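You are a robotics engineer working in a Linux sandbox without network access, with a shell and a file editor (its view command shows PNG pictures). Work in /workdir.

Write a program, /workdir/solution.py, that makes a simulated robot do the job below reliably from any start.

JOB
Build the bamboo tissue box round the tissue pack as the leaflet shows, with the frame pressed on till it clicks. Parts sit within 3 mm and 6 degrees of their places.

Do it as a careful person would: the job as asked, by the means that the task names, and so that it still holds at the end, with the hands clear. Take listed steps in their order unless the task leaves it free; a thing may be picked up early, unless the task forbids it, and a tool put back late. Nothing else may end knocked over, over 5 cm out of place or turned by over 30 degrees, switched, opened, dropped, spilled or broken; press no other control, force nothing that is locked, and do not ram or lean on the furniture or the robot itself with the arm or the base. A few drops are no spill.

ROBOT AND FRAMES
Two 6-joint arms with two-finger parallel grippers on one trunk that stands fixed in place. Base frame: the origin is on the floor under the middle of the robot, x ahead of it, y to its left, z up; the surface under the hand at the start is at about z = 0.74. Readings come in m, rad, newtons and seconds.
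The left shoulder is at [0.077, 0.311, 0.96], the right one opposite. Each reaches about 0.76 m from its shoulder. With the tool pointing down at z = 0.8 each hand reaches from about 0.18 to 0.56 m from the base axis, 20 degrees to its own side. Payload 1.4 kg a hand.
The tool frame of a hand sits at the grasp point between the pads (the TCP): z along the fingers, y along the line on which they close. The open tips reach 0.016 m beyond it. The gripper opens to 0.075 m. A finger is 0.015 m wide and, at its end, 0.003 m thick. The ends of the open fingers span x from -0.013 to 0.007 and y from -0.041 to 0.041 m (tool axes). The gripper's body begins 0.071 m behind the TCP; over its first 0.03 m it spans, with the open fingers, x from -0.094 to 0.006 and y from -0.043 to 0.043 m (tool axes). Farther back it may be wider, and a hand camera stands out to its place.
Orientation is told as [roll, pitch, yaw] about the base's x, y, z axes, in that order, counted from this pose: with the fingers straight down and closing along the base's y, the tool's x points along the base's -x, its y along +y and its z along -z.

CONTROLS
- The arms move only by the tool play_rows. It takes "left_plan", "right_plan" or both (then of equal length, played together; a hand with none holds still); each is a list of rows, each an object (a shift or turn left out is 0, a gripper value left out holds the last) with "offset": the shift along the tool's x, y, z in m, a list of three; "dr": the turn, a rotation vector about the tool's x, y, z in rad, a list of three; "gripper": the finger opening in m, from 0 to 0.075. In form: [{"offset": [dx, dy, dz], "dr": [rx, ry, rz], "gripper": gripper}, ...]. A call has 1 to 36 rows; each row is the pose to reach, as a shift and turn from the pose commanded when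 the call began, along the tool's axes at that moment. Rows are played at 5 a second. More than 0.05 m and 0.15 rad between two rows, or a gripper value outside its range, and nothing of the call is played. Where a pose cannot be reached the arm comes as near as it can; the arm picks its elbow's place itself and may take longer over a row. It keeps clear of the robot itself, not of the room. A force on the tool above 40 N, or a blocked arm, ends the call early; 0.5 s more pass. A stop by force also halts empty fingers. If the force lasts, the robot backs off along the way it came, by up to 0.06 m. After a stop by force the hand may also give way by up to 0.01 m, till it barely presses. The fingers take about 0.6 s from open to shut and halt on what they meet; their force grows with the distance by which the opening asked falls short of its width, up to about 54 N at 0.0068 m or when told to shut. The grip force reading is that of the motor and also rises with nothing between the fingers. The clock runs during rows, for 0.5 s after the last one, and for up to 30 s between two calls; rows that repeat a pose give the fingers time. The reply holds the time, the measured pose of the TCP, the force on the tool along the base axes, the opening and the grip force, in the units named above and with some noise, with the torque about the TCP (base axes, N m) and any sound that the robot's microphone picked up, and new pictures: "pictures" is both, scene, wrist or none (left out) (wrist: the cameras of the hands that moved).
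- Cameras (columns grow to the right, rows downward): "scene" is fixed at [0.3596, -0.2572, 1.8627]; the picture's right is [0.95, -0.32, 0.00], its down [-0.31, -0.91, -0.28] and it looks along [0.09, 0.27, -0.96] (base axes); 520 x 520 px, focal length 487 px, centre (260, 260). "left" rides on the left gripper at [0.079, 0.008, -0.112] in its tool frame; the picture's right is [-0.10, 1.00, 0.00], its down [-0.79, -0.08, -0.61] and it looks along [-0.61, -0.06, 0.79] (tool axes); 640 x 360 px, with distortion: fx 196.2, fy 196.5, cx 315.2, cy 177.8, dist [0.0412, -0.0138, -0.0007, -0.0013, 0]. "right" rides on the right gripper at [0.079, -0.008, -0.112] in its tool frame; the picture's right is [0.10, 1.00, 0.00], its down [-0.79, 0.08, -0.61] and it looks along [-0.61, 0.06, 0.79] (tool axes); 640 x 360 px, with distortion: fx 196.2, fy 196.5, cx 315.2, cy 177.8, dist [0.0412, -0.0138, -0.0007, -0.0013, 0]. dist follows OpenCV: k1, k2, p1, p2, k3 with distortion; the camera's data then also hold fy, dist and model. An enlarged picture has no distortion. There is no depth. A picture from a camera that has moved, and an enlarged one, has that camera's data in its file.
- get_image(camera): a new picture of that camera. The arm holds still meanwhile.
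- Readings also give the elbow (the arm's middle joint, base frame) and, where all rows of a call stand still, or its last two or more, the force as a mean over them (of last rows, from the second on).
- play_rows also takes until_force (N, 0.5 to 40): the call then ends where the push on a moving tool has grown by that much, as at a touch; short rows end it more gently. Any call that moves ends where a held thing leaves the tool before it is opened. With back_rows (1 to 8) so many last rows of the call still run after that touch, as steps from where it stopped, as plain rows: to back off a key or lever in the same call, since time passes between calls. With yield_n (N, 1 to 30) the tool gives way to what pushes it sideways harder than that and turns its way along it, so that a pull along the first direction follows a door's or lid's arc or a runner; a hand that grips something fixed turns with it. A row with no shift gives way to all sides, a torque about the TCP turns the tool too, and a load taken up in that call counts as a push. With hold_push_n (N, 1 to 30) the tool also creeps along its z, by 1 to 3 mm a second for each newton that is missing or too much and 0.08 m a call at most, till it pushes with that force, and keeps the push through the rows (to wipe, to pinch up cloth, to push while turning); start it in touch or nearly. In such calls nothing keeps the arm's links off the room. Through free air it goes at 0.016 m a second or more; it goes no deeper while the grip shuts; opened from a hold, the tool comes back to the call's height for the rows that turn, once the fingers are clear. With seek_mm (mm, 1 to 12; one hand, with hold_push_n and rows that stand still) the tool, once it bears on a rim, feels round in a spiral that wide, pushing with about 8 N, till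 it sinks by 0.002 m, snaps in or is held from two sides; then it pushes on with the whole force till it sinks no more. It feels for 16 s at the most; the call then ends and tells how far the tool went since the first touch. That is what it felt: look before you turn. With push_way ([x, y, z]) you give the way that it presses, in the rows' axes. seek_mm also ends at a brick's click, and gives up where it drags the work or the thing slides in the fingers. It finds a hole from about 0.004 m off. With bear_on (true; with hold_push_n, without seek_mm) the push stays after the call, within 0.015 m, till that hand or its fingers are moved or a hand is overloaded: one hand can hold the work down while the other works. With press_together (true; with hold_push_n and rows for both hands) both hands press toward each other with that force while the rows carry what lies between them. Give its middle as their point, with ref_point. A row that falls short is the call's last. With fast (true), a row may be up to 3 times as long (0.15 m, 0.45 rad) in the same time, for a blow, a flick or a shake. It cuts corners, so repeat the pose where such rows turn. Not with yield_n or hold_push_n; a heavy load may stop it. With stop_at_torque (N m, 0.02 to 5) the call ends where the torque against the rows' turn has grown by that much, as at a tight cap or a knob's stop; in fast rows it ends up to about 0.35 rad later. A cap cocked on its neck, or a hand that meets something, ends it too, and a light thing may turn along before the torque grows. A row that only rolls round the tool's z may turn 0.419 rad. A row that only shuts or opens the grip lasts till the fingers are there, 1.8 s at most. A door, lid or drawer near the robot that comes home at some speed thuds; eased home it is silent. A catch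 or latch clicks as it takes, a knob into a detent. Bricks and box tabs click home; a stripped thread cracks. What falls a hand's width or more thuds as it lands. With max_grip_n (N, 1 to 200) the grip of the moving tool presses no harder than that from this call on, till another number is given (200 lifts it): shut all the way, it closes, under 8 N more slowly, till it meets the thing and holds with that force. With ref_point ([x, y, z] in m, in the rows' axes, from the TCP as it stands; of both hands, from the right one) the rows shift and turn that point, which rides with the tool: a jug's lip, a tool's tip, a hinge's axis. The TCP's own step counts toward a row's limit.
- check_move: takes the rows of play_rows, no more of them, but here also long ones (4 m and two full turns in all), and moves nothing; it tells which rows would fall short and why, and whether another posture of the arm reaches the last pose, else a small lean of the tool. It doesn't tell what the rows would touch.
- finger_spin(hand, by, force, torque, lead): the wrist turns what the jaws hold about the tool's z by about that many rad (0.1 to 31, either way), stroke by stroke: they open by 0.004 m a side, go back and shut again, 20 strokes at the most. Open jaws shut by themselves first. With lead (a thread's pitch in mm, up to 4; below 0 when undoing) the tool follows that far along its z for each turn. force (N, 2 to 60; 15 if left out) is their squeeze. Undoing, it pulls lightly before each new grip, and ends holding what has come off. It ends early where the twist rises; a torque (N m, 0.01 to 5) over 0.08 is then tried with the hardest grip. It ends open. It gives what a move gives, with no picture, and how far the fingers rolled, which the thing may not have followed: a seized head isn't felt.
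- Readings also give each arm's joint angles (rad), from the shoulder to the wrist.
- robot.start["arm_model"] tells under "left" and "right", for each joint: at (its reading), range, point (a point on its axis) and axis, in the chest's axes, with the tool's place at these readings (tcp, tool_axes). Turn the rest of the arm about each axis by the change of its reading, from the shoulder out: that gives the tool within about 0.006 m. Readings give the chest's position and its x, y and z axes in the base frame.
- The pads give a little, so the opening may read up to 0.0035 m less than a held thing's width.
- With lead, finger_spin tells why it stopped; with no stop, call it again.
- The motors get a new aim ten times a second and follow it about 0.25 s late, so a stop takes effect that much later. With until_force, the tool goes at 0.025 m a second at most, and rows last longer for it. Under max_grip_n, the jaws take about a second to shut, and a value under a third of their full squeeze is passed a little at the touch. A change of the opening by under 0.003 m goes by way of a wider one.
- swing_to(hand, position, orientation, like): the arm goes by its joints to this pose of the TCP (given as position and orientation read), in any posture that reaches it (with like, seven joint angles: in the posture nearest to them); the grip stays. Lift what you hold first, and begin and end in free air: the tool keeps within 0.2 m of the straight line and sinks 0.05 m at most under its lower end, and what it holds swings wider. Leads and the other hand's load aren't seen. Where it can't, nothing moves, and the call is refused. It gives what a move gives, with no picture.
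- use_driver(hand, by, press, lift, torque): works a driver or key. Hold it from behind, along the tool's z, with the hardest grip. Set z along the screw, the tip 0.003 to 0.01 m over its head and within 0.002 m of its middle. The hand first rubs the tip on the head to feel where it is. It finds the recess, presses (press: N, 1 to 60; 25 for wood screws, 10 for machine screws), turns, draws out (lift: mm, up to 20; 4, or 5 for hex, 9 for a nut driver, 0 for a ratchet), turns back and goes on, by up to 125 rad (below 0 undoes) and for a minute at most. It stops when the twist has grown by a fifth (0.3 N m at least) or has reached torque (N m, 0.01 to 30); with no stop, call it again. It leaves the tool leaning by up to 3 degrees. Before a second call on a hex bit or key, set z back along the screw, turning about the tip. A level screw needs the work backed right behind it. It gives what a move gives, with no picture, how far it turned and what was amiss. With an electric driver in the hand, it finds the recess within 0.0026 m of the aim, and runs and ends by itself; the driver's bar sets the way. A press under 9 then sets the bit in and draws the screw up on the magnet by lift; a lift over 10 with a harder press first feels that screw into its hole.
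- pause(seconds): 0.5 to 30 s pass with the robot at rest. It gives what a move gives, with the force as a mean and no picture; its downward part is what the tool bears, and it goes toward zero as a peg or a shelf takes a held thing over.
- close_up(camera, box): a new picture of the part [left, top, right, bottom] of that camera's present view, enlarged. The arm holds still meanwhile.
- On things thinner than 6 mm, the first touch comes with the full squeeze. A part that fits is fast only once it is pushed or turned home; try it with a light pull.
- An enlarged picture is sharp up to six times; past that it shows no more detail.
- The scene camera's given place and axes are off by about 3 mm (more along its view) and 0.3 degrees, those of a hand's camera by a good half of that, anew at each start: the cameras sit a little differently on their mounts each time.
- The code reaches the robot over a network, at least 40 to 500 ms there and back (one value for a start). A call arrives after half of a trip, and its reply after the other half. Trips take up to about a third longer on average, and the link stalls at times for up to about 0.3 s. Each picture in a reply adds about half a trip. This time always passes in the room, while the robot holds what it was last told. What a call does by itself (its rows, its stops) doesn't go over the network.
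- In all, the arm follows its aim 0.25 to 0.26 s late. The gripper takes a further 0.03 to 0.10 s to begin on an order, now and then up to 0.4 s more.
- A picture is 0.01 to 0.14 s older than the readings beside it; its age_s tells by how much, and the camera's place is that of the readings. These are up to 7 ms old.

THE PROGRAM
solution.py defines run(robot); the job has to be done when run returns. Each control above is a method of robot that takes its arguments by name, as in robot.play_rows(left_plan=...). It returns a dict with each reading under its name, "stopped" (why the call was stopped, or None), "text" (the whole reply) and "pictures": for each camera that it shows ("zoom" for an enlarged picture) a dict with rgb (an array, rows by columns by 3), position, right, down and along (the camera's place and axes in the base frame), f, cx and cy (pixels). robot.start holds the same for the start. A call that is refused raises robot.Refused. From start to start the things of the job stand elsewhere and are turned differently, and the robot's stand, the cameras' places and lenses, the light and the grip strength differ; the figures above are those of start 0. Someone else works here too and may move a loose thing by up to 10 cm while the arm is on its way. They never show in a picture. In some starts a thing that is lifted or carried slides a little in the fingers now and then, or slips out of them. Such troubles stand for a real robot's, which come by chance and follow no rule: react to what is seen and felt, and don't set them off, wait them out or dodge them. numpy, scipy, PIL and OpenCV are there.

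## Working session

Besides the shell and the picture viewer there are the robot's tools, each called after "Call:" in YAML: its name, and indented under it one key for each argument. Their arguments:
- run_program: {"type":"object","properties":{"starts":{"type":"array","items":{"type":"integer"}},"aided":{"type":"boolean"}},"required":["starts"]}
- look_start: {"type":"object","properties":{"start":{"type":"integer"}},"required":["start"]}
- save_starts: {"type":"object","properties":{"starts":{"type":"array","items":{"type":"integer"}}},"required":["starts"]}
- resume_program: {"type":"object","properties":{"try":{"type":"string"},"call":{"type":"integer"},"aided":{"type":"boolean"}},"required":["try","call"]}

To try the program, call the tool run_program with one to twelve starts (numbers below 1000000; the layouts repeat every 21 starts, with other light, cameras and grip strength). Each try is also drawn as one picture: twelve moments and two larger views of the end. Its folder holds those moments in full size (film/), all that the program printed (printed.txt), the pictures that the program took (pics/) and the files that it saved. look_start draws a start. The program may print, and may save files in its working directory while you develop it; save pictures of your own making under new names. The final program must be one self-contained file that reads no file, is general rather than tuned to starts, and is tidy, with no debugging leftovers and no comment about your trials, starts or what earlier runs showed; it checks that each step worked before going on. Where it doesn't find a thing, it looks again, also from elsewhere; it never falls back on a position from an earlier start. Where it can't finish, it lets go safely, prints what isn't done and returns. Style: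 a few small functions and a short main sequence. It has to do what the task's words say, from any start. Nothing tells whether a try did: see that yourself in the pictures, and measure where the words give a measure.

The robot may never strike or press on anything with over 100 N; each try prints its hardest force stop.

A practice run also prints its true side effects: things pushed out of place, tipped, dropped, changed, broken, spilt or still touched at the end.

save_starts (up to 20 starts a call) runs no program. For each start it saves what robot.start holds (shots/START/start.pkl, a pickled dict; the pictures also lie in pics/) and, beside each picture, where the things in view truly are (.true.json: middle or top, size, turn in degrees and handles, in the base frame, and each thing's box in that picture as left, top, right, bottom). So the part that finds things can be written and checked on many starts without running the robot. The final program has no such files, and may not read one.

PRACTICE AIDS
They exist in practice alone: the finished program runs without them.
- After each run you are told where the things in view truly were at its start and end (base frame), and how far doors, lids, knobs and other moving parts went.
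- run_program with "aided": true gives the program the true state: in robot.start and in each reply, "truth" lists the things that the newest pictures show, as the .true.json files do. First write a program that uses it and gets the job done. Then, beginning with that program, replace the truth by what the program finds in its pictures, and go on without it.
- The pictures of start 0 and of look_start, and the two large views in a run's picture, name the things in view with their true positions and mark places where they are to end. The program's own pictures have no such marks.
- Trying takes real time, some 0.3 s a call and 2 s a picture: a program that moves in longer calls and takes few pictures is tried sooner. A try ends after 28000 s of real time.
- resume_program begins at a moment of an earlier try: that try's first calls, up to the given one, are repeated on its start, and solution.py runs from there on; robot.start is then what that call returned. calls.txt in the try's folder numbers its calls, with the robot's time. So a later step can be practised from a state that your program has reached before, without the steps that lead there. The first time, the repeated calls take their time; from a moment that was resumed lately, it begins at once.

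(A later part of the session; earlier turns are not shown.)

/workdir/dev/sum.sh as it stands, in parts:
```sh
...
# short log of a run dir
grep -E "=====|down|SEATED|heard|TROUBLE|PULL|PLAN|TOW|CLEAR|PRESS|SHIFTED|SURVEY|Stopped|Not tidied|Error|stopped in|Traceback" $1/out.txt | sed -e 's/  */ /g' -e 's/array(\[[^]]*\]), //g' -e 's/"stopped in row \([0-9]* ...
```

Call:
run_program:
  starts: [21,43,45,47,48,49,50,51,53,54,55,58]
  aided: true

```text
start 21: the program ran to its end; ended at 998 s after 523 calls; force stops 0; side effects: none; picture: runs/019_start21/film.png
truly, at the start (base frame, m): floor board middle [0.537, 0.045, 0.751], turned 155.0 degrees; grooved post middle [0.408, 0.348, 0.794], turned -77.0 degrees; grooved post middle [0.421, 0.294, 0.794], turned 13.0 degrees; grooved post middle [0.434, 0.241, 0.794], turned 13.0 degrees; grooved post middle [0.446, 0.187, 0.794], turned 103.0 degrees; short panel middle [0.464, -0.153, 0.783], turned -115.0 degrees; short panel middle [0.503, -0.17, 0.783], turned -115.0 degrees; long panel middle [0.541, -0.188, 0.783], turned -115.0 degrees; long panel middle [0.579, -0.205, 0.783], turned -115.0 degrees; tissue pack middle [0.717, 0.124, 0.765], turned 113.0 degrees; press plate middle [0.554, 0.342, 0.745], turned -4.0 degrees; slotted lid middle [0.758, -0.108, 0.747], turned 142.0 degrees; box frame middle [0.564, -0.369, 0.746], turned 174.0 degrees; post stand middle [0.427, 0.268, 0.749], turned -77.0 degrees; panel rack middle [0.522, -0.179, 0.75], turned -115.0 degrees
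truly, at the end (base frame, m): floor board middle [0.294, -0.002, 0.751], turned -135.0 degrees; grooved post middle [0.284, -0.081, 0.792], turned -135.0 degrees; grooved post middle [0.374, 0.01, 0.792], turned -45.0 degrees; grooved post middle [0.304, 0.079, 0.792], turned 45.0 degrees; grooved post middle [0.214, -0.012, 0.792], turned 135.0 degrees; short panel middle [0.249, -0.046, 0.793], turned 135.0 degrees; short panel middle [0.339, 0.045, 0.793], turned 136.0 degrees; long panel middle [0.329, -0.035, 0.793], turned -134.0 degrees; long panel middle [0.26, 0.034, 0.793], turned -134.0 degrees; tissue pack middle [0.294, -0.001, 0.781], turned -135.0 degrees; press plate middle [0.294, -0.002, 0.811], turned 45.0 degrees; slotted lid middle [0.293, -0.001, 0.844], turned -135.0 degrees; box frame middle [0.294, -0.002, 0.837], turned -135.0 degrees

start 43: the program ran to its end; ended at 1041 s after 505 calls; force stops 0; side effects: none; picture: runs/019_start43/film.png
truly, at the start (base frame, m): floor board middle [0.604, -0.033, 0.751], turned 111.0 degrees; grooved post middle [0.478, 0.292, 0.794], turned -102.0 degrees; grooved post middle [0.466, 0.238, 0.794], turned -12.0 degrees; grooved post middle [0.455, 0.184, 0.794], turned -12.0 degrees; grooved post middle [0.443, 0.13, 0.794], turned 78.0 degrees; short panel middle [0.412, -0.225, 0.783], turned -88.0 degrees; short panel middle [0.454, -0.224, 0.783], turned -88.0 degrees; long panel middle [0.496, -0.222, 0.783], turned -88.0 degrees; long panel middle [0.538, -0.22, 0.783], turned -88.0 degrees; tissue pack middle [0.737, -0.093, 0.765], turned 89.0 degrees; press plate middle [0.749, 0.349, 0.745], turned -169.0 degrees; slotted lid middle [0.708, 0.226,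 0.747], turned 93.0 degrees; box frame middle [0.583, -0.405, 0.746], turned -85.0 degrees; panel rack middle [0.475, -0.223, 0.75], turned -88.0 degrees; post stand middle [0.461, 0.211, 0.749], turned -102.0 degrees
truly, at the end (base frame, m): floor board middle [0.307, 0.003, 0.751], turned -135.0 degrees; grooved post middle [0.228, -0.008, 0.792], turned 135.0 degrees; grooved post middle [0.318, 0.082, 0.792], turned 46.0 degrees; grooved post middle [0.387, 0.013, 0.792], turned -45.0 degrees; grooved post middle [0.296, -0.077, 0.792], turned -136.0 degrees; short panel middle [0.263, -0.042, 0.793], turned 135.0 degrees; short panel middle [0.353, 0.048, 0.793], turned 135.0 degrees; long panel middle [0.342, -0.033, 0.793], turned 45.0 degrees; long panel middle [0.273, 0.037, 0.793], turned 45.0 degrees; tissue pack middle [0.306, 0.003, 0.781], turned 45.0 degrees; press plate middle [0.308, 0.003, 0.811], turned -135.0 degrees; slotted lid middle [0.308, 0.003, 0.844], turned -135.0 degrees; box frame middle [0.307, 0.003, 0.837], turned 45.0 degrees

start 45: the program ran to its end; ended at 946 s after 460 calls; force stops 0; side effects: none; picture: runs/019_start45/film.png
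truly, at the start (base frame, m): floor board middle [0.401, 0.035, 0.751], turned 2.0 degrees; grooved post middle [0.443, 0.337, 0.794], turned -124.0 degrees; grooved post middle [0.413, 0.291, 0.794], turned -34.0 degrees; grooved post middle [0.382, 0.245, 0.794], turned -34.0 degrees; grooved post middle [0.352, 0.199, 0.794], turned 56.0 degrees; short panel middle [0.476, -0.187, 0.783], turned -98.0 degrees; short panel middle [0.517, -0.193, 0.783], turned -98.0 degrees; long panel middle [0.559, -0.199, 0.783], turned -98.0 degrees; long panel middle [0.6, -0.205, 0.783], turned -98.0 degrees; tissue pack middle [0.615, 0.457, 0.765], turned 98.0 degrees; press plate middle [0.586, 0.324, 0.745], turned 4.0 degrees; slotted lid middle [0.694, 0.028, 0.747], turned -40.0 degrees; box frame middle [0.527, -0.429, 0.746], turned 5.0 degrees; post stand middle [0.397, 0.268, 0.749], turned -124.0 degrees; panel rack middle [0.538, -0.196, 0.75], turned -98.0 degrees
truly, at the end (base frame, m): floor board middle [0.305, 0.005, 0.751], turned 45.0 degrees; grooved post middle [0.315, 0.085, 0.792], turned 45.0 degrees; grooved post middle [0.385, 0.016, 0.792], turned -45.0 degrees; grooved post middle [0.295, -0.075, 0.792], turned -135.0 degrees; short panel middle [0.26, -0.041, 0.793], turned 135.0 degrees; short panel middle [0.35, 0.05, 0.793], turned 135.0 degrees; long panel middle [0.341, -0.029, 0.793], turned -135.0 degrees; long panel middle [0.27, 0.04, 0.793], turned -135.0 degrees; tissue pack middle [0.305, 0.006, 0.781], turned -135.0 degrees; press plate middle [0.305, 0.005, 0.811], turned 45.0 degrees; slotted lid middle [0.305, 0.006, 0.844], turned -135.0 degrees; box frame middle [0.305, 0.005, 0.837], turned 45.0 degrees

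start 47: the program ran to its end; ended at 1097 s after 538 calls; force stops 0; side effects: none; picture: runs/019_start47/film.png
truly, at the start (base frame, m): floor board middle [0.478, 0.133, 0.751], turned -118.0 degrees; grooved post middle [0.356, 0.436, 0.794], turned -65.0 degrees; grooved post middle [0.379, 0.386, 0.794], turned 25.0 degrees; grooved post middle [0.403, 0.336, 0.794], turned 25.0 degrees; grooved post middle [0.426, 0.286, 0.794], turned 115.0 degrees; short panel middle [0.515, -0.116, 0.783], turned -81.0 degrees; short panel middle [0.556, -0.11, 0.783], turned -81.0 degrees; long panel middle [0.598, -0.103, 0.783], turned -81.0 degrees; long panel middle [0.639, -0.097, 0.783], turned -81.0 degrees; tissue pack middle [0.634, 0.312, 0.765], turned -115.0 degrees; press plate middle [0.527, 0.406, 0.745], turned -102.0 degrees; slotted lid middle [0.664, 0.164, 0.747], turned 84.0 degrees; box frame middle [0.546, -0.289, 0.746], turned 7.0 degrees; post stand middle [0.391, 0.361, 0.749], turned -65.0 degrees
truly, at the end (base frame, m): floor board middle [0.299, 0.004, 0.751], turned -135.0 degrees; grooved post middle [0.289, -0.076, 0.792], turned -135.0 degrees; grooved post middle [0.379, 0.015, 0.792], turned -45.0 degrees; grooved post middle [0.309, 0.084, 0.792], turned 45.0 degrees; grooved post middle [0.219, -0.006, 0.792], turned 135.0 degrees; short panel middle [0.254, -0.04, 0.793], turned 135.0 degrees; short panel middle [0.344, 0.05, 0.793], turned 135.0 degrees; long panel middle [0.264, 0.039, 0.793], turned 45.0 degrees; tissue pack middle [0.299, 0.003, 0.781], turned -135.0 degrees; press plate middle [0.3, 0.004, 0.811], turned -134.0 degrees; slotted lid middle [0.3, 0.005, 0.844], turned -135.0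 degrees; box frame middle [0.299, 0.004, 0.837], turned 45.0 degrees

start 48: the program ran to its end; ended at 1331 s after 591 calls; force stops 0; side effects: none; picture: runs/019_start48/film.png
truly, at the start (base frame, m): floor board middle [0.368, -0.034, 0.751], turned -152.0 degrees; grooved post middle [0.444, 0.27, 0.794], turned -103.0 degrees; grooved post middle [0.431, 0.217, 0.794], turned -13.0 degrees; grooved post middle [0.419, 0.163, 0.794], turned -13.0 degrees; grooved post middle [0.406, 0.11, 0.794], turned 77.0 degrees; short panel middle [0.412, -0.275, 0.783], turned -76.0 degrees; short panel middle [0.453, -0.265, 0.783], turned -76.0 degrees; long panel middle [0.493, -0.255, 0.783], turned -76.0 degrees; long panel middle [0.534, -0.245, 0.783], turned -76.0 degrees; tissue pack middle [0.645, 0.097, 0.765], turned 43.0 degrees; press plate middle [0.604, 0.245, 0.745], turned -12.0 degrees; slotted lid middle [0.623, -0.041, 0.747], turned -22.0 degrees; box frame middle [0.423, -0.499, 0.746], turned -74.0 degrees; panel rack middle [0.473, -0.26, 0.75], turned -76.0 degrees; post stand middle [0.425, 0.19, 0.749], turned -103.0 degrees
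truly, at the end (base frame, m): floor board middle [0.31, 0.002, 0.751], turned -135.0 degrees; grooved post middle [0.23, -0.008, 0.792], turned 135.0 degrees; grooved post middle [0.321, 0.083, 0.792], turned 45.0 degrees; grooved post middle [0.39, 0.013, 0.792], turned -45.0 degrees; grooved post middle [0.299, -0.077, 0.792], turned -134.0 degrees; short panel middle [0.264, -0.042, 0.793], turned 135.0 degrees; short panel middle [0.355, 0.048, 0.793], turned 134.0 degrees; long panel middle [0.344, -0.032, 0.793], turned 45.0 degrees; long panel middle [0.276, 0.038, 0.793], turned 45.0 degrees; tissue pack middle [0.31, 0.001, 0.781], turned 45.0 degrees; press plate middle [0.308, 0.002, 0.811], turned 45.0 degrees; slotted lid middle [0.311, 0.003, 0.844], turned 45.0 degrees; box frame middle [0.31, 0.002, 0.837], turned 45.0 degrees

start 49: the program ran to its end; ended at 1236 s after 550 calls; force stops 0; side effects: none; picture: runs/019_start49/film.png
truly, at the start (base frame, m): floor board middle [0.396, 0.004, 0.751], turned -155.0 degrees; grooved post middle [0.444, 0.332, 0.794], turned -75.0 degrees; grooved post middle [0.458, 0.279, 0.794], turned 15.0 degrees; grooved post middle [0.473, 0.226, 0.794], turned 15.0 degrees; grooved post middle [0.487, 0.173, 0.794], turned 105.0 degrees; short panel middle [0.457, -0.237, 0.783], turned -70.0 degrees; short panel middle [0.496, -0.222, 0.783], turned -70.0 degrees; long panel middle [0.536, -0.208, 0.783], turned -70.0 degrees; long panel middle [0.575, -0.193, 0.783], turned -70.0 degrees; tissue pack middle [0.604, -0.031, 0.765], turned 96.0 degrees; press plate middle [0.72, 0.333, 0.745], turned -80.0 degrees; slotted lid middle [0.755, 0.088, 0.747], turned -57.0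 degrees; box frame middle [0.753, -0.174, 0.746], turned 88.0 degrees; post stand middle [0.466, 0.252, 0.749], turned -75.0 degrees
truly, at the end (base frame, m): floor board middle [0.307, 0.001, 0.751], turned -135.0 degrees; grooved post middle [0.296, -0.079, 0.792], turned -135.0 degrees; grooved post middle [0.386, 0.011, 0.792], turned -45.0 degrees; grooved post middle [0.317, 0.08, 0.792], turned 45.0 degrees; grooved post middle [0.227, -0.01, 0.792], turned 135.0 degrees; short panel middle [0.262, -0.044, 0.793], turned 135.0 degrees; short panel middle [0.352, 0.046, 0.793], turned 135.0 degrees; long panel middle [0.341, -0.034, 0.793], turned -135.0 degrees; long panel middle [0.272, 0.035, 0.793], turned 45.0 degrees; tissue pack middle [0.307, 0.002, 0.781], turned 45.0 degrees; press plate middle [0.308, 0.002, 0.811], turned 45.0 degrees; slotted lid middle [0.755, 0.088, 0.747], turned -57.0 degrees; box frame middle [0.307, 0.001, 0.837], turned 45.0 degrees

start 50: the program ran to its end; ended at 1028 s after 497 calls; force stops 0; side effects: none; picture: runs/019_start50/film.png
truly, at the start (base frame, m): floor board middle [0.734, 0.1, 0.751], turned 27.0 degrees; grooved post middle [0.496, 0.303, 0.794], turned -97.0 degrees; grooved post middle [0.49, 0.248, 0.794], turned -7.0 degrees; grooved post middle [0.483, 0.193, 0.794], turned -7.0 degrees; grooved post middle [0.476, 0.139, 0.794], turned 83.0 degrees; short panel middle [0.492, -0.158, 0.783], turned -110.0 degrees; short panel middle [0.531, -0.172, 0.783], turned -110.0 degrees; long panel middle [0.571, -0.187, 0.783], turned -110.0 degrees; long panel middle [0.61, -0.201, 0.783], turned -110.0 degrees; tissue pack middle [0.576, 0.363, 0.765], turned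 -95.0 degrees; press plate middle [0.374, -0.01, 0.745], turned 161.0 degrees; slotted lid middle [0.751, -0.166, 0.747], turned -26.0 degrees; box frame middle [0.449, -0.389, 0.746], turned -109.0 degrees; post stand middle [0.486, 0.221, 0.749], turned -97.0 degrees
truly, at the end (base frame, m): floor board middle [0.305, -0.004, 0.751], turned 45.0 degrees; grooved post middle [0.225, -0.014, 0.792], turned 135.0 degrees; grooved post middle [0.385, 0.007, 0.792], turned -45.0 degrees; grooved post middle [0.294, -0.083, 0.792], turned -134.0 degrees; short panel middle [0.259, -0.048, 0.793], turned 135.0 degrees; short panel middle [0.35, 0.042, 0.793], turned 135.0 degrees; long panel middle [0.339, -0.037, 0.793], turned -135.0 degrees; long panel middle [0.27, 0.032, 0.793], turned -135.0 degrees; tissue pack middle [0.304, -0.004, 0.781], turned -135.0 degrees; press plate middle [0.304, -0.005, 0.811], turned -135.0 degrees; slotted lid middle [0.306, -0.003, 0.844], turned 45.0 degrees; box frame middle [0.305, -0.004, 0.837], turned -135.0 degrees

start 51: the program ran to its end; ended at 888 s after 468 calls; force stops 0; side effects: none; picture: runs/019_start51/film.png
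truly, at the start (base frame, m): floor board middle [0.519, 0.055, 0.751], turned -9.0 degrees; grooved post middle [0.39, 0.372, 0.794], turned -108.0 degrees; grooved post middle [0.373, 0.32, 0.794], turned -18.0 degrees; grooved post middle [0.356, 0.268, 0.794], turned -18.0 degrees; grooved post middle [0.339, 0.216, 0.794], turned 72.0 degrees; short panel middle [0.469, -0.148, 0.783], turned -93.0 degrees; short panel middle [0.511, -0.15, 0.783], turned -93.0 degrees; long panel middle [0.553, -0.152, 0.783], turned -93.0 degrees; long panel middle [0.595, -0.154, 0.783], turned -93.0 degrees; tissue pack middle [0.703, 0.236, 0.765], turned -89.0 degrees; press plate middle [0.669, 0.443, 0.745], turned 174.0 degrees; slotted lid middle [0.566, 0.249, 0.747], turned 65.0 degrees; box frame middle [0.486, -0.352, 0.746], turned -141.0 degrees; post stand middle [0.364, 0.294, 0.749], turned -108.0 degrees
truly, at the end (base frame, m): floor board middle [0.3, 0.0, 0.751], turned -135.0 degrees; grooved post middle [0.22, -0.01, 0.792], turned 135.0 degrees; grooved post middle [0.38, 0.01, 0.792], turned -45.0 degrees; grooved post middle [0.289, -0.08, 0.792], turned -135.0 degrees; grooved post middle [0.311, 0.08, 0.792], turned 45.0 degrees; short panel middle [0.346, 0.044, 0.793], turned -45.0 degrees; short panel middle [0.255, -0.045, 0.793], turned -45.0 degrees; long panel middle [0.266, 0.035, 0.793], turned 45.0 degrees; long panel middle [0.334, -0.036, 0.793], turned -135.0 degrees; tissue pack middle [0.3, -0.001, 0.781], turned -135.0 degrees; press plate middle [0.299, -0.001, 0.811], turned 45.0 degrees; slotted lid middle [0.3, 0.0, 0.844], turned -136.0 degrees; box frame middle [0.3, 0.0, 0.837], turned -135.0 degrees

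start 53: the program ran to its end; ended at 942 s after 489 calls; force stops 0; side effects: none; picture: runs/019_start53/film.png
truly, at the start (base frame, m): floor board middle [0.372, 0.042, 0.751], turned 107.0 degrees; grooved post middle [0.398, 0.44, 0.794], turned -95.0 degrees; grooved post middle [0.393, 0.385, 0.794], turned -5.0 degrees; grooved post middle [0.388, 0.33, 0.794], turned -5.0 degrees; grooved post middle [0.384, 0.275, 0.794], turned 85.0 degrees; short panel middle [0.501, -0.084, 0.783], turned -85.0 degrees; short panel middle [0.543, -0.08, 0.783], turned -85.0 degrees; long panel middle [0.584, -0.076, 0.783], turned -85.0 degrees; long panel middle [0.626, -0.073, 0.783], turned -85.0 degrees; tissue pack middle [0.527, 0.404, 0.765], turned -11.0 degrees; press plate middle [0.686, 0.436, 0.745], turned 125.0 degrees; slotted lid middle [0.557, 0.188, 0.747], turned -13.0 degrees; box frame middle [0.607, -0.268, 0.746], turned -162.0 degrees; post stand middle [0.391, 0.357, 0.749], turned -95.0 degrees; panel rack middle [0.564, -0.078, 0.75], turned -85.0 degrees
truly, at the end (base frame, m): floor board middle [0.297, -0.002, 0.751], turned -135.0 degrees; grooved post middle [0.286, -0.082, 0.792], turned -135.0 degrees; grooved post middle [0.377, 0.008, 0.792], turned -47.0 degrees; grooved post middle [0.308, 0.078, 0.792], turned 45.0 degrees; grooved post middle [0.218, -0.013, 0.792], turned 133.0 degrees; short panel middle [0.252, -0.047, 0.793], turned -45.0 degrees; short panel middle [0.343, 0.043, 0.793], turned 134.0 degrees; long panel middle [0.331, -0.037, 0.793], turned -135.0 degrees; long panel middle [0.264, 0.033, 0.793], turned -135.0 degrees; tissue pack middle [0.297, -0.003, 0.781], turned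 45.0 degrees; press plate middle [0.298, -0.002, 0.811], turned 45.0 degrees; slotted lid middle [0.297, -0.002, 0.844], turned 45.0 degrees; box frame middle [0.297, -0.002, 0.837], turned -135.0 degrees

start 54: the program ran to its end; ended at 975 s after 467 calls; force stops 0; side effects: none; picture: runs/019_start54/film.png
truly, at the start (base frame, m): floor board middle [0.322, -0.024, 0.751], turned 163.0 degrees; grooved post middle [0.49, 0.313, 0.794], turned -75.0 degrees; grooved post middle [0.504, 0.26, 0.794], turned 15.0 degrees; grooved post middle [0.518, 0.206, 0.794], turned 15.0 degrees; grooved post middle [0.532, 0.153, 0.794], turned 105.0 degrees; short panel middle [0.488, -0.199, 0.783], turned -88.0 degrees; short panel middle [0.53, -0.197, 0.783], turned -88.0 degrees; long panel middle [0.572, -0.195, 0.783], turned -88.0 degrees; long panel middle [0.614, -0.194, 0.783], turned -88.0 degrees; tissue pack middle [0.665, 0.329, 0.765], turned 145.0 degrees; press plate middle [0.503, 0.452, 0.745], turned 81.0 degrees; slotted lid middle [0.621, 0.013, 0.747], turned -101.0 degrees; box frame middle [0.614, -0.364, 0.746], turned -84.0 degrees; post stand middle [0.511, 0.233, 0.749], turned -75.0 degrees
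truly, at the end (base frame, m): floor board middle [0.302, 0.006, 0.751], turned -135.0 degrees; grooved post middle [0.291, -0.075, 0.792], turned -136.0 degrees; grooved post middle [0.382, 0.016, 0.792], turned -44.0 degrees; grooved post middle [0.222, -0.005, 0.792], turned 134.0 degrees; short panel middle [0.256, -0.039, 0.793], turned 135.0 degrees; short panel middle [0.348, 0.051, 0.793], turned 135.0 degrees; long panel middle [0.336, -0.03, 0.793], turned 45.0 degrees; long panel middle [0.267, 0.039, 0.793], turned 45.0 degrees; tissue pack middle [0.304, 0.007, 0.781], turned 45.0 degrees; press plate middle [0.302, 0.006, 0.811], turned 45.0 degrees; slotted lid middle [0.301, 0.005, 0.844], turned -135.0 degrees; box frame middle [0.302, 0.006, 0.837], turned -135.0 degrees

start 55: the program ran to its end; ended at 1138 s after 491 calls; force stops 0; side effects: none; picture: runs/019_start55/film.png
truly, at the start (base frame, m): floor board middle [0.468, -0.092, 0.751], turned 14.0 degrees; grooved post middle [0.456, 0.193, 0.794], turned -58.0 degrees; grooved post middle [0.485, 0.146, 0.794], turned 32.0 degrees; grooved post middle [0.514, 0.099, 0.794], turned 32.0 degrees; grooved post middle [0.542, 0.052, 0.794], turned 122.0 degrees; short panel middle [0.435, -0.258, 0.783], turned -87.0 degrees; short panel middle [0.477, -0.255, 0.783], turned -87.0 degrees; long panel middle [0.519, -0.253, 0.783], turned -87.0 degrees; long panel middle [0.561, -0.251, 0.783], turned -87.0 degrees; tissue pack middle [0.383, 0.368, 0.765], turned 2.0 degrees; press plate middle [0.724, 0.08, 0.745], turned -92.0 degrees; slotted lid middle [0.71, 0.363, 0.747], turned -59.0 degrees; box frame middle [0.57, -0.418, 0.746], turned -15.0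 degrees; panel rack middle [0.498, -0.254, 0.75], turned -87.0 degrees; post stand middle [0.499, 0.123, 0.749], turned -58.0 degrees
truly, at the end (base frame, m): floor board middle [0.295, 0.008, 0.751], turned 45.0 degrees; grooved post middle [0.284, -0.071, 0.792], turned -135.0 degrees; grooved post middle [0.375, 0.019, 0.793], turned -45.0 degrees; grooved post middle [0.306, 0.088, 0.792], turned 45.0 degrees; grooved post middle [0.215, -0.002, 0.792], turned 134.0 degrees; short panel middle [0.249, -0.037, 0.793], turned 135.0 degrees; short panel middle [0.34, 0.054, 0.793], turned 135.0 degrees; long panel middle [0.33, -0.026, 0.793], turned 45.0 degrees; long panel middle [0.261, 0.043, 0.793], turned 45.0 degrees; tissue pack middle [0.294, 0.009, 0.781], turned 45.0 degrees; press plate middle [0.293, 0.01, 0.811], turned -136.0 degrees; slotted lid middle [0.295, 0.009, 0.844], turned 45.0 degrees; box frame middle [0.295, 0.008, 0.837], turned 45.0 degrees

start 58: the program ran to its end; ended at 1050 s after 492 calls; force stops 0; side effects: none; picture: runs/019_start58/film.png
truly, at the start (base frame, m): floor board middle [0.581, 0.128, 0.751], turned 157.0 degrees; grooved post middle [0.463, 0.452, 0.794], turned -99.0 degrees; grooved post middle [0.455, 0.398, 0.794], turned -9.0 degrees; grooved post middle [0.447, 0.344, 0.794], turned -9.0 degrees; grooved post middle [0.439, 0.289, 0.794], turned 81.0 degrees; short panel middle [0.463, -0.08, 0.783], turned -91.0 degrees; short panel middle [0.505, -0.081, 0.783], turned -91.0 degrees; long panel middle [0.547, -0.081, 0.783], turned -91.0 degrees; long panel middle [0.589, -0.082, 0.783], turned -91.0 degrees; tissue pack middle [0.415, 0.186, 0.765], turned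 -85.0 degrees; press plate middle [0.711, 0.362, 0.745], turned 24.0 degrees; slotted lid middle [0.76, 0.052, 0.747], turned 97.0 degrees; box frame middle [0.567, -0.287, 0.746], turned 94.0 degrees; post stand middle [0.451, 0.371, 0.749], turned -99.0 degrees; panel rack middle [0.526, -0.081, 0.75], turned -91.0 degrees
truly, at the end (base frame, m): floor board middle [0.297, 0.0, 0.751], turned 45.0 degrees; grooved post middle [0.217, -0.01, 0.792], turned 134.0 degrees; grooved post middle [0.376, 0.01, 0.792], turned -45.0 degrees; grooved post middle [0.285, -0.08, 0.792], turned -136.0 degrees; grooved post middle [0.308, 0.08, 0.792], turned 45.0 degrees; short panel middle [0.343, 0.044, 0.793], turned -46.0 degrees; short panel middle [0.251, -0.044, 0.793], turned -45.0 degrees; long panel middle [0.262, 0.036, 0.793], turned -136.0 degrees; long panel middle [0.332, -0.035, 0.793], turned -136.0 degrees; tissue pack middle [0.296, 0.0, 0.781], turned -136.0 degrees; press plate middle [0.297, -0.001, 0.811], turned -136.0 degrees; slotted lid middle [0.297, 0.0, 0.844], turned 45.0 degrees; box frame middle [0.297, 0.0, 0.837], turned 45.0 degrees
```

```bash
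cd /workdir; for s in 21 43 45 47 48 49 50 51 53 54 55 58; do echo "## $s $(tail -1 runs/019_start$s/out.txt)"; grep -E "TROUBLE|SHIFTED|heard|PRESS|TOW|PULL|Stopped|Not tid|CLEAR|pressed" runs/019_start$s/out.txt | sed -e 's/.*heard/heard/' -e 's/  */ /g' | cut -c1-90 | tr '\n' '|'; echo; done; cat /tmp/m1.txt | grep -E "TROUBLE|Error" | sed 's/  */ /g' | cut -c1-900; wc -l /tmp/m1.txt
```

```text
## 21 real 1935 cpu 219
PULL left [-99. 0. 0.] 1.02|heard: thud', 'stopped in row 10 (left hand): the held thing left the tool; the commanded |TROUBLE the pack slipped out|SHIFTED pack|heard: snap']|PULL right [-47. -81.41 0. ] 0.92|PULL right [-47. -81.41 0. ] 0.8|
## 43 real 1979 cpu 239
PULL right [-62.23 62.23 0. ] 1.02|PULL right [-99. 0. 0.] 1.02|heard: snap']|
## 45 real 1842 cpu 202
PULL left [-90.8 24.33 0. ] 0.75|TOW right [-43.5 11.6 0. 0. 0. 0. ]|SHIFTED frame|TROUBLE the frame is not where it was|heard: snap']|PULL right [-70. 70. 0.] 0.92|TOW back right [37.9 -8.1 0. 0. 0. 0. ]|
## 47 real 2074 cpu 204
TOW right [-86.9 -23.3 0. 0. 0. 0. ]|heard: snap']|TOW back right [84.2 23.4 -0. 0. 0. 0. ]|
## 48 real 2585 cpu 222
SHIFTED post|SHIFTED long|SHIFTED long|TROUBLE the long does not go in|TROUBLE the long does not go in|heard: snap']|
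## 49 real 2434 cpu 525
PULL right [-85.97 -23.03 0. ] 0.75|TROUBLE the post does not sit in its place|PULL left [-94. 0. 0.] 0.8|PULL left [-88. 0. 0.] 0.55|TROUBLE the plate is not where it was|PULL left [-88. 0. 0.] 0.55|PULL right [-85.97 23.03 0. ] 0.8|heard: snap']|TROUBLE the lid is out of reach|TROUBLE the lid is out of reach|TROUBLE the lid is out of reach|TROUBLE the lid is out of reach|Stopped, as the lid is out of reach. Not done: set the lid.|
## 50 real 1989 cpu 241
CLEAR plate [ 0.38 -0.2 ]|PULL left [-66.47 66.47 0. ] 0.6|PULL left [-66.47 66.47 0. ] 0.6|PULL left [-88. 0. 0.] 1.1|TROUBLE the board is not where it was|PULL left [-66.47 66.47 0. ] 0.6|heard: snap']|PULL right [-52.33 -52.33 0. ] 0.8|
## 51 real 1793 cpu 204
SHIFTED board|TROUBLE the board is not where it was|PULL left [-49.5 -85.74 0. ] 0.8|PULL left [-62.23 -62.23 0. ] 0.75|PULL left [-89. 0. 0.] 0.75|heard: snap']|
## 53 real 1842 cpu 198
PULL left [-90.8 -24.33 0. ] 0.75|TOW right [-86.9 -23.3 0. 0. 0. 0. ]|heard: snap']|TOW back right [79. 21.4 0. 0. 0. 0. ]|
## 54 real 1870 cpu 191
TROUBLE the fingers met something above the plate|TOW right [-58. 15.5 0. 0. 0. 0. ]|heard: snap']|TOW back right [ 55.3 -12.7 0. 0. 0. 0. ]|
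## 55 real 2098 cpu 221
SHIFTED post|SHIFTED post|PULL left [-81.41 47. 0. ] 0.8|PULL left [-76.21 44. 0. ] 0.55|heard: snap']|SHIFTED lid|TROUBLE the lid is not where it was|TROUBLE the lid slipped out|
## 58 real 1956 cpu 216
heard: snap']|PULL left [-81.41 47. 0. ] 0.92|TROUBLE the lid is not where it was|PULL left [-81.41 47. 0. ] 0.92|TROUBLE the lid is not where it was|PULL left [-81.41 47. 0. ] 0.92|TROUBLE the lid is not where it was|
## 2 robot 391s cpu 35s: moved frame [ 0.575 -0.442] -> [ 0.613 -0.382] | moved stand [0.55 0.194] -> [0.597 0.193] | moved rack [ 0.462 -0.24 ] -> [ 0.394 -0.284] | moved pack [ 0.678 -0.143] -> [ 0.583 -0.167] | plate-- | PULL left [-29.5 51.095 0. ] 0.75 | plate-- | PULL left [-11.388 42.501 0. ] 0.75 | plate-- | TROUBLE the plate is out of reach | plate-- | TROUBLE the plate is out of reach | plate-- | TROUBLE the plate is out of reach | plate-- | TROUBLE the plate is out of reach | Stopped, as the plate is out of reach. Not done: lay the press plate, slide in the short panels, slide in the long panels, set the frame, press the frame home, set the lid.
## 5 robot 169s cpu 103s: moved rack [ 0.577 -0.107] -> [ 0.536 -0.067] | moved plate [0.527 0.406] -> [0.559 0.365] | moved pack [0.634 0.312] -> [0.665 0.292] | pack-- | PULL left [-56.99 15.27 0. ] 0.75 | pack-- | TROUBLE the pack is out of reach | pack-- | TROUBLE the pack is out of reach | pack-- | TROUBLE the pack is out of reach | pack-- | TROUBLE the pack is out of reach | Stopped, as the pack is out of reach. Not done: set the tissue pack, plug in the posts, lay the press plate, slide in the short panels, slide in the long panels, set the frame, press the frame home, set the lid.
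20 /tmp/m1.txt
```

View /workdir/runs/019_start47/film.png

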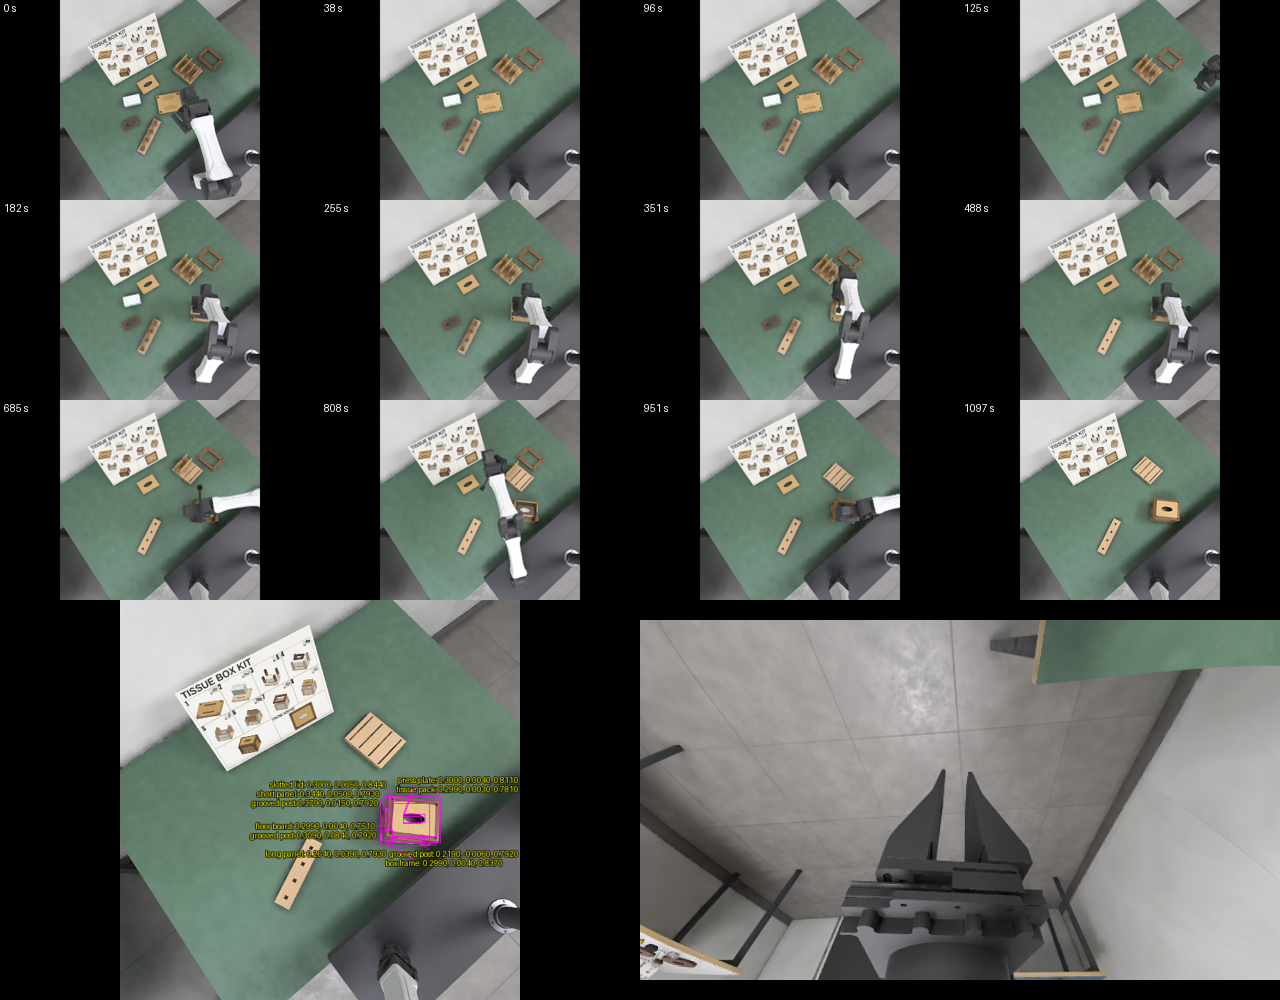

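```bash
cd /workdir; c(){ sed -e 's/  */ /g' -e 's/"stopped in row \([0-9]*\) ([a-z ]*): the force on the tool changed[^"]*"/STOP\1/' | cut -c1-${1:-200}; }; f=runs/019_start48/out.txt; grep -n -B1 -A3 SHIFTED $f | c; n=$(grep -n "SHIFTED long" $f | head -1 | cut -d: -f1); sed -n "$n,\$p" $f | grep -E "look|tried|down|TROUBLE|wide|=====" | c 170 | head -75
```

```text
223- wide post 0.8 0.9 4.2 [-2. -0.2 3.3 0.1 1. -0. ]
224:SHIFTED post
225- look047 l tool [-0.1 -0.5 -0.4 0. 0.1 -0.1] | post 0.90/35 [ 0.6 1.9 -3.3 -1. 0.1 0. ] || inhand true [-4.3 -8.3 28.4] est [-2.6 -0.1 31.8] tilt 0
226- #212 t462.6 play_ l n36 [0.2288, -0.0007, 0.9227] F [-0.3, -0.1, 1.1] gap 0.0192 57.9 
227- #213 t464.0 play_ l n3 [0.2286, -0.0014, 0.8625] F [-0.5, -0.9, 0.1] gap 0.0192 58.2 
--
350- wide long 0.63 0.74 6.6 [ 2.1 -0.2 -1.6 0.1 2.4 -0.2]
351:SHIFTED long
352- look071 r tool [-0.3 1.1 -0.5 0. -0.1 0. ] | long 0.74/23 [-0.7 2. 1.6 2.3 0.7 0.1] || inhand true [-0.3 8.7 38.5] est [ 0. -0.1 37.2] tilt 0
353- #319 t677.8 play_ r n23 [0.3387, -0.029, 0.9313] F [-1.3, -0.6, -0.6] gap 0.0032 57.5 
354- wide board 0.75 0.75 0.1 [ 0.3 -0.3 0.6 -0.1 0.2 0.1]
--
410- wide long 0.69 0.87 4.9 [ 2.2 -0.1 -3.5 -0.1 2.1 -0.2]
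411:SHIFTED long
412- look078 r tool [ 0.1 1.1 -0.5 -0.1 -0. 0.1] | long 0.87/23 [-0.6 2.2 3.5 2.1 0.4 0.2] || inhand true [-0.9 8.3 38.2] est [-0.1 -0.2 35.2] tilt 0
413- #362 t771.6 play_ r n23 [0.2698, 0.0408, 0.9319] F [0.9, 2.7, 0.6] gap 0.003 58.2 
414- wide board 0.73 0.73 -0.1 [ 0.8 -0.3 1. 0.1 0.3 -0. ]
 look071 r tool [-0.3 1.1 -0.5 0. -0.1 0. ] | long 0.74/23 [-0.7 2. 1.6 2.3 0.7 0.1] || inhand true [-0.3 8.7 38.5] est [ 0. -0.1 37.2] tilt 0
 wide board 0.75 0.75 0.1 [ 0.3 -0.3 0.6 -0.1 0.2 0.1]
 wide long 0.81 0.87 1.3 [-1.9 0.1 -0.7 0. -1.5 0.1]
 look072 r tool [-0.3 0.2 0.7 0. -0.2 0.1] | board 0.88/111 [ 0.4 -0.1 0. -0. -0. -0. ] | long 0.81/21 [ 0. 0. -0. 0. -0.2 -0.1] || inhand true [-10.2 -4.1 39.2] est [ 0.
 wide board 0.76 0.76 -0.2 [ 0.1 -0.6 0.3 0. 0. 0.2]
 wide long 0.8 0.87 -1.6 [-3.6 0.2 -1.7 -0. -2.7 0.2]
 look073 r tool [-0.2 0.4 0.3 0. 0. 0.1] | board 0.88/125 [ 0.1 -0. 0. -0. -0. -0. ] | long 0.80/24 [ 0.2 0.5 0. 0.3 -0.2 -0.1] || inhand true [-9.8 -3.6 39.9] est [-0.2 
 tried [0. 0.6 0.3] grip [ 1.2 0. -2.4 0.1 2.2 -0.1]
 down 69 top 70.0 off [0. 0. 0.] [-0.5 0.4 69.8 0.2 0.1 0.2] [-0.6 -0.4 1.4]
 down -2 top 3.0 off [0. 0. 0.] [-2.3 0.3 2.4 0.2 0.6 0.2] [1.1 1.4 7.6]
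 tried [-0.1 1.5 0.4] grip [ 1.2 0. -2.4 0.1 2.2 -0.1]
 down 69 top 70.1 off [-0.2 -0.2 -0. ] [-1.2 1.2 69.9 0.2 0.2 0.4] [1.7 1.6 0.2]
 down -2 top 3.0 off [-0.2 -0.2 -0. ] [-1.8 0.9 2.7 0.2 0.3 0.2] [4. 2.9 9.6]
 tried [ 0.2 0.9 -0.1] grip [ 1.2 0. -2.4 0.1 2.2 -0.1]
 down 69 top 70.2 off [-0.2 -0.2 -0. ] [-0.8 0.9 70. -0.2 0.1 0. ] [2. 1.1 1. ]
 down -2 top 3.1 off [-0.2 -0.2 -0. ] [-1.9 0.9 3. -0.1 0.1 -0.1] [3.2 2.6 8.6]
 wide board 0.76 0.76 -1.2 [-0.1 1.6 -0.4 -0.2 -0. -0.2]
 wide long 0.86 0.87 -0.7 [ 2. -0.1 -0.3 0.2 1.2 -0. ]
 look074 r tool [ 0.5 -0.7 -0.3 -0.1 -0.1 -0.2] | board 0.86/126 [-0.1 0.2 -0. 0. 0. 0. ] | long 0.86/22 [ 0.1 -0.1 -0. -0.1 -0.2 -0.1] || inhand true [-9.2 -4.2 39.9] es
 tried [-0.1 0.6 0. ] grip [ 1.7 -0.4 -2.4 0.4 2.4 -0.1]
 down 69 top 70.8 off [-0.2 -0.2 -0. ] [-0.1 0.9 70.6 -0.2 0.2 0.1] [-0.1 0.3 0.2]
 down -2 top 2.8 off [-0.2 -0.2 -0. ] [-2.6 -0.2 2.3 -0.3 0.4 0.1] [0.9 1. 8.1]
 look075 r tool [ 0.5 -0.2 -0.5 -0.1 0.2 -0.1] | board 0.98/99 [ 0.1 -0.1 0. 0. 0. -0.1] | long 0.95/35 [-0.6 0.1 -0.2 -0.4 -0. -0.1]
===== long
 look076 r tool [ 0.2 -1.7 -0.2 0.4 0.2 0. ] | rack 0.99/289 [-0.5 0.3 0. 0. 0. 0.1]
 look077 r tool [-0.6 0.8 0. -0.3 -0.1 -0.1] | long 0.76/49 [ 0.3 -0.3 0. -0. 0. -0.2]
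 wide long 0.69 0.87 4.9 [ 2.2 -0.1 -3.5 -0.1 2.1 -0.2]
 look078 r tool [ 0.1 1.1 -0.5 -0.1 -0. 0.1] | long 0.87/23 [-0.6 2.2 3.5 2.1 0.4 0.2] || inhand true [-0.9 8.3 38.2] est [-0.1 -0.2 35.2] tilt 0
 wide board 0.73 0.73 -0.1 [ 0.8 -0.3 1. 0.1 0.3 -0. ]
 wide long 0.88 0.88 0.6 [-1.6 0.3 0.2 -0. -1.1 0.2]
 look079 r tool [-0.7 -0. 1.1 0.3 -0.1 0.2] | board 0.85/81 [-0.5 0.2 0. 0. 0. 0.2] | long 0.88/27 [ 0.5 0.9 0. 0.5 -0.4 -0.2] || inhand true [-10.5 -4.4 40.2] est [-0.7 
 wide board 0.74 0.74 0.1 [ 0.2 -0. 0.4 -0. 0.1 0.1]
 wide long 0.85 0.86 0.7 [-0.2 0.2 -0.2 0.1 -0.2 0.2]
 look080 r tool [-0.2 0. 0.4 0. -0.1 0.1] | board 0.85/85 [-0.1 -0.1 0. 0. -0. -0. ] | long 0.85/27 [-0.1 0.1 -0. -0. -0.1 -0.2] || inhand true [-10.6 -5. 40.5] est [-0.1
 tried [-1.4 0.4 0.1] grip [ 1.3 0.1 -4.4 -0.1 2.2 -0. ]
 down 69 top 69.7 off [0. 0. 0.] [-0.8 0.1 69.5 -0.1 0.3 0.1] [1. 3.5 0.2]
 down -2 top 3.8 off [0. 0. 0.] [-1.6 0.2 3.4 -0.1 0.4 0.2] [ 3.1 3.6 10.9]
 tried [-0.9 0.9 0.2] grip [ 1.3 0.1 -4.4 -0.1 2.2 -0. ]
 down 69 top 70.9 off [ 0.1 -0.3 -0. ] [-0.4 0.6 70.7 -0. -0.1 0.2] [ 0.6 -0.7 0.6]
 down -2 top 3.5 off [ 0.1 -0.3 -0. ] [-1.4 1. 3.5 -0. -0. 0.2] [2.1 3.3 9.9]
 tried [-0.1 -0.1 0.1] grip [ 1.3 0.1 -4.4 -0.1 2.2 -0. ]
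 down 69 top 70.6 off [ 0.1 -0.3 -0. ] [ 0. 1.1 70.5 -0. 0.1 0.2] [2.9 3.6 0. ]
 down -2 top 3.9 off [ 0.1 -0.3 -0. ] [-1.3 0.6 3.6 -0.1 0.3 0. ] [1.2 1.9 9.6]
 wide board 0.75 0.75 -0.1 [-0. 0.6 -0.3 -0. -0. -0. ]
 wide long 0.89 0.89 -0.8 [ 0.4 -0.1 -0.6 0.3 0.5 0.1]
 look081 r tool [ 0.2 -0.2 -0.3 -0. -0. -0.1] | board 0.84/90 [-0.2 0. -0. -0. 0. -0. ] | long 0.89/26 [-0.1 -0.2 0. -0.5 0. -0.1] || inhand true [-9.6 -4.5 40.4] est [-0
 tried [-1.2 0.1 0.2] grip [ 1.5 -0.2 -4.5 0.1 2.6 -0.1]
 down 69 top 71.3 off [-0.8 -0.6 -0. ] [-0.5 0.4 71.3 -0.1 0. 0.2] [0.2 0.4 0.8]
 down -2 top 3.6 off [-0.8 -0.6 -0. ] [-1.6 -0. 3.5 -0.2 0.1 0.2] [2.4 3. 9.7]
 tried [ 0.4 -0. -0.2] grip [ 1.5 -0.2 -4.5 0.1 2.6 -0.1]
 down 69 top 70.9 off [ 0.5 -0.6 -0.1] [-0. 0.2 70.8 -0.2 -0.1 -0.2] [-0.8 -0.4 0.7]
 down -2 top 3.0 off [ 0.5 -0.6 -0.1] [-0.8 0.2 2.9 -0.2 0.1 -0.2] [ 1.9 3.7 10.5]
 tried [-1. 0.1 -0.2] grip [ 1.5 -0.2 -4.5 0.1 2.6 -0.1]
 down 69 top 71.0 off [-0.8 -0.6 -0. ] [-0.6 0.5 70.9 -0.2 -0.1 -0.1] [2.6 2.8 0.4]
 down -2 top 3.5 off [-0.8 -0.6 -0. ] [-1. 0.3 3.5 -0.2 -0. -0.2] [1.3 2.3 7.5]
 wide board 0.75 0.75 -0.3 [ 0.2 0.7 0.3 -0. -0. -0.1]
 wide long 0.87 0.87 0.5 [-0.9 0.2 -0.7 0. -0.3 0.2]
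 look082 r tool [ 0.6 -0.2 0.3 -0. 0. -0.1] | board 0.85/89 [-0.2 0. 0. 0. -0. 0. ] | long 0.87/27 [ 0.4 0.7 0.1 0.1 -0.2 -0.2] || inhand true [-9.3 -4.5 39.7] est [-0.8 
 tried [-0.4 0.2 0. ] grip [ 0.5 0.1 -4.5 -0.1 2. 0. ]
 down 69 top 69.3 off [-0.2 -0.7 -0.1] [-1.3 -0.5 69. -0.2 0.3 -0.1] [ 0.9 0.6 -0.6]
 down -2 top 3.3 off [-0.2 -0.7 -0.1] [-1.6 -0.4 2.9 -0.2 0.4 0. ] [-0.2 -0.8 12.8]
 tried [-1.6 0.2 -0. ] grip [ 0.5 0.1 -4.5 -0.1 2. 0. ]
 down 69 top 70.4 off [-0.2 -0.7 -0.1] [-0.7 -0. 70.2 -0.1 0.1 0. ] [0.1 1. 1.6]
 down -2 top 3.6 off [-0.2 -0.7 -0.1] [-0.8 0.3 3.4 -0.2 0.2 -0. ] [ 1.7 4.7 10.2]
 tried [-0.4 0.1 0. ] grip [ 0.5 0.1 -4.5 -0.1 2. 0. ]
 down 69 top 70.3 off [-0.2 -0.7 -0.1] [-0.9 -0.1 70.3 -0. -0. 0. ] [ 0.1 2.6 -0.4]
 down -2 top 3.6 off [-0.2 -0.7 -0.1] [-0.4 0.6 3.4 -0. -0.2 0. ] [ 3.4 4.4 10.5]
 wide board 0.74 0.75 1.0 [ 0.3 0.3 -0.1 -0. 0. -0.2]
 wide long 0.9 0.88 0.0 [ 1.5 0.3 -0. -0.1 1.3 0.2]
 look083 r tool [ 0.3 -0.1 -0.1 0. -0. -0.1] | board 0.83/87 [-0.1 -0. 0. -0. -0. 0.1] | long 0.90/26 [ 0.6 0.9 0.1 0.3 -0.3 -0.3] || inhand true [-10.1 -4.8 40.2] est [-
 tried [-1.2 0.1 -0.1] grip [ 0.2 0.2 -4.4 -0.1 1.8 0.1]
 down 69 top 70.7 off [-0.2 -0.7 -0.1] [-0.3 0.4 70.6 -0.1 -0.1 -0.1] [-0.7 0.4 0.9]
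 down -2 top 3.1 off [-0.2 -0.7 -0.1] [-1.1 0.3 3.1 -0.1 -0. -0.1] [ 2.3 3.1 10.7]
 tried [-0.6 0. -0.1] grip [ 0.2 0.2 -4.4 -0.1 1.8 0.1]
 down 69 top 70.8 off [-0.2 -0.7 -0.1] [ 0.2 -0.1 70.8 -0.1 -0. -0.2] [-0.6 -0.9 -0.5]
```

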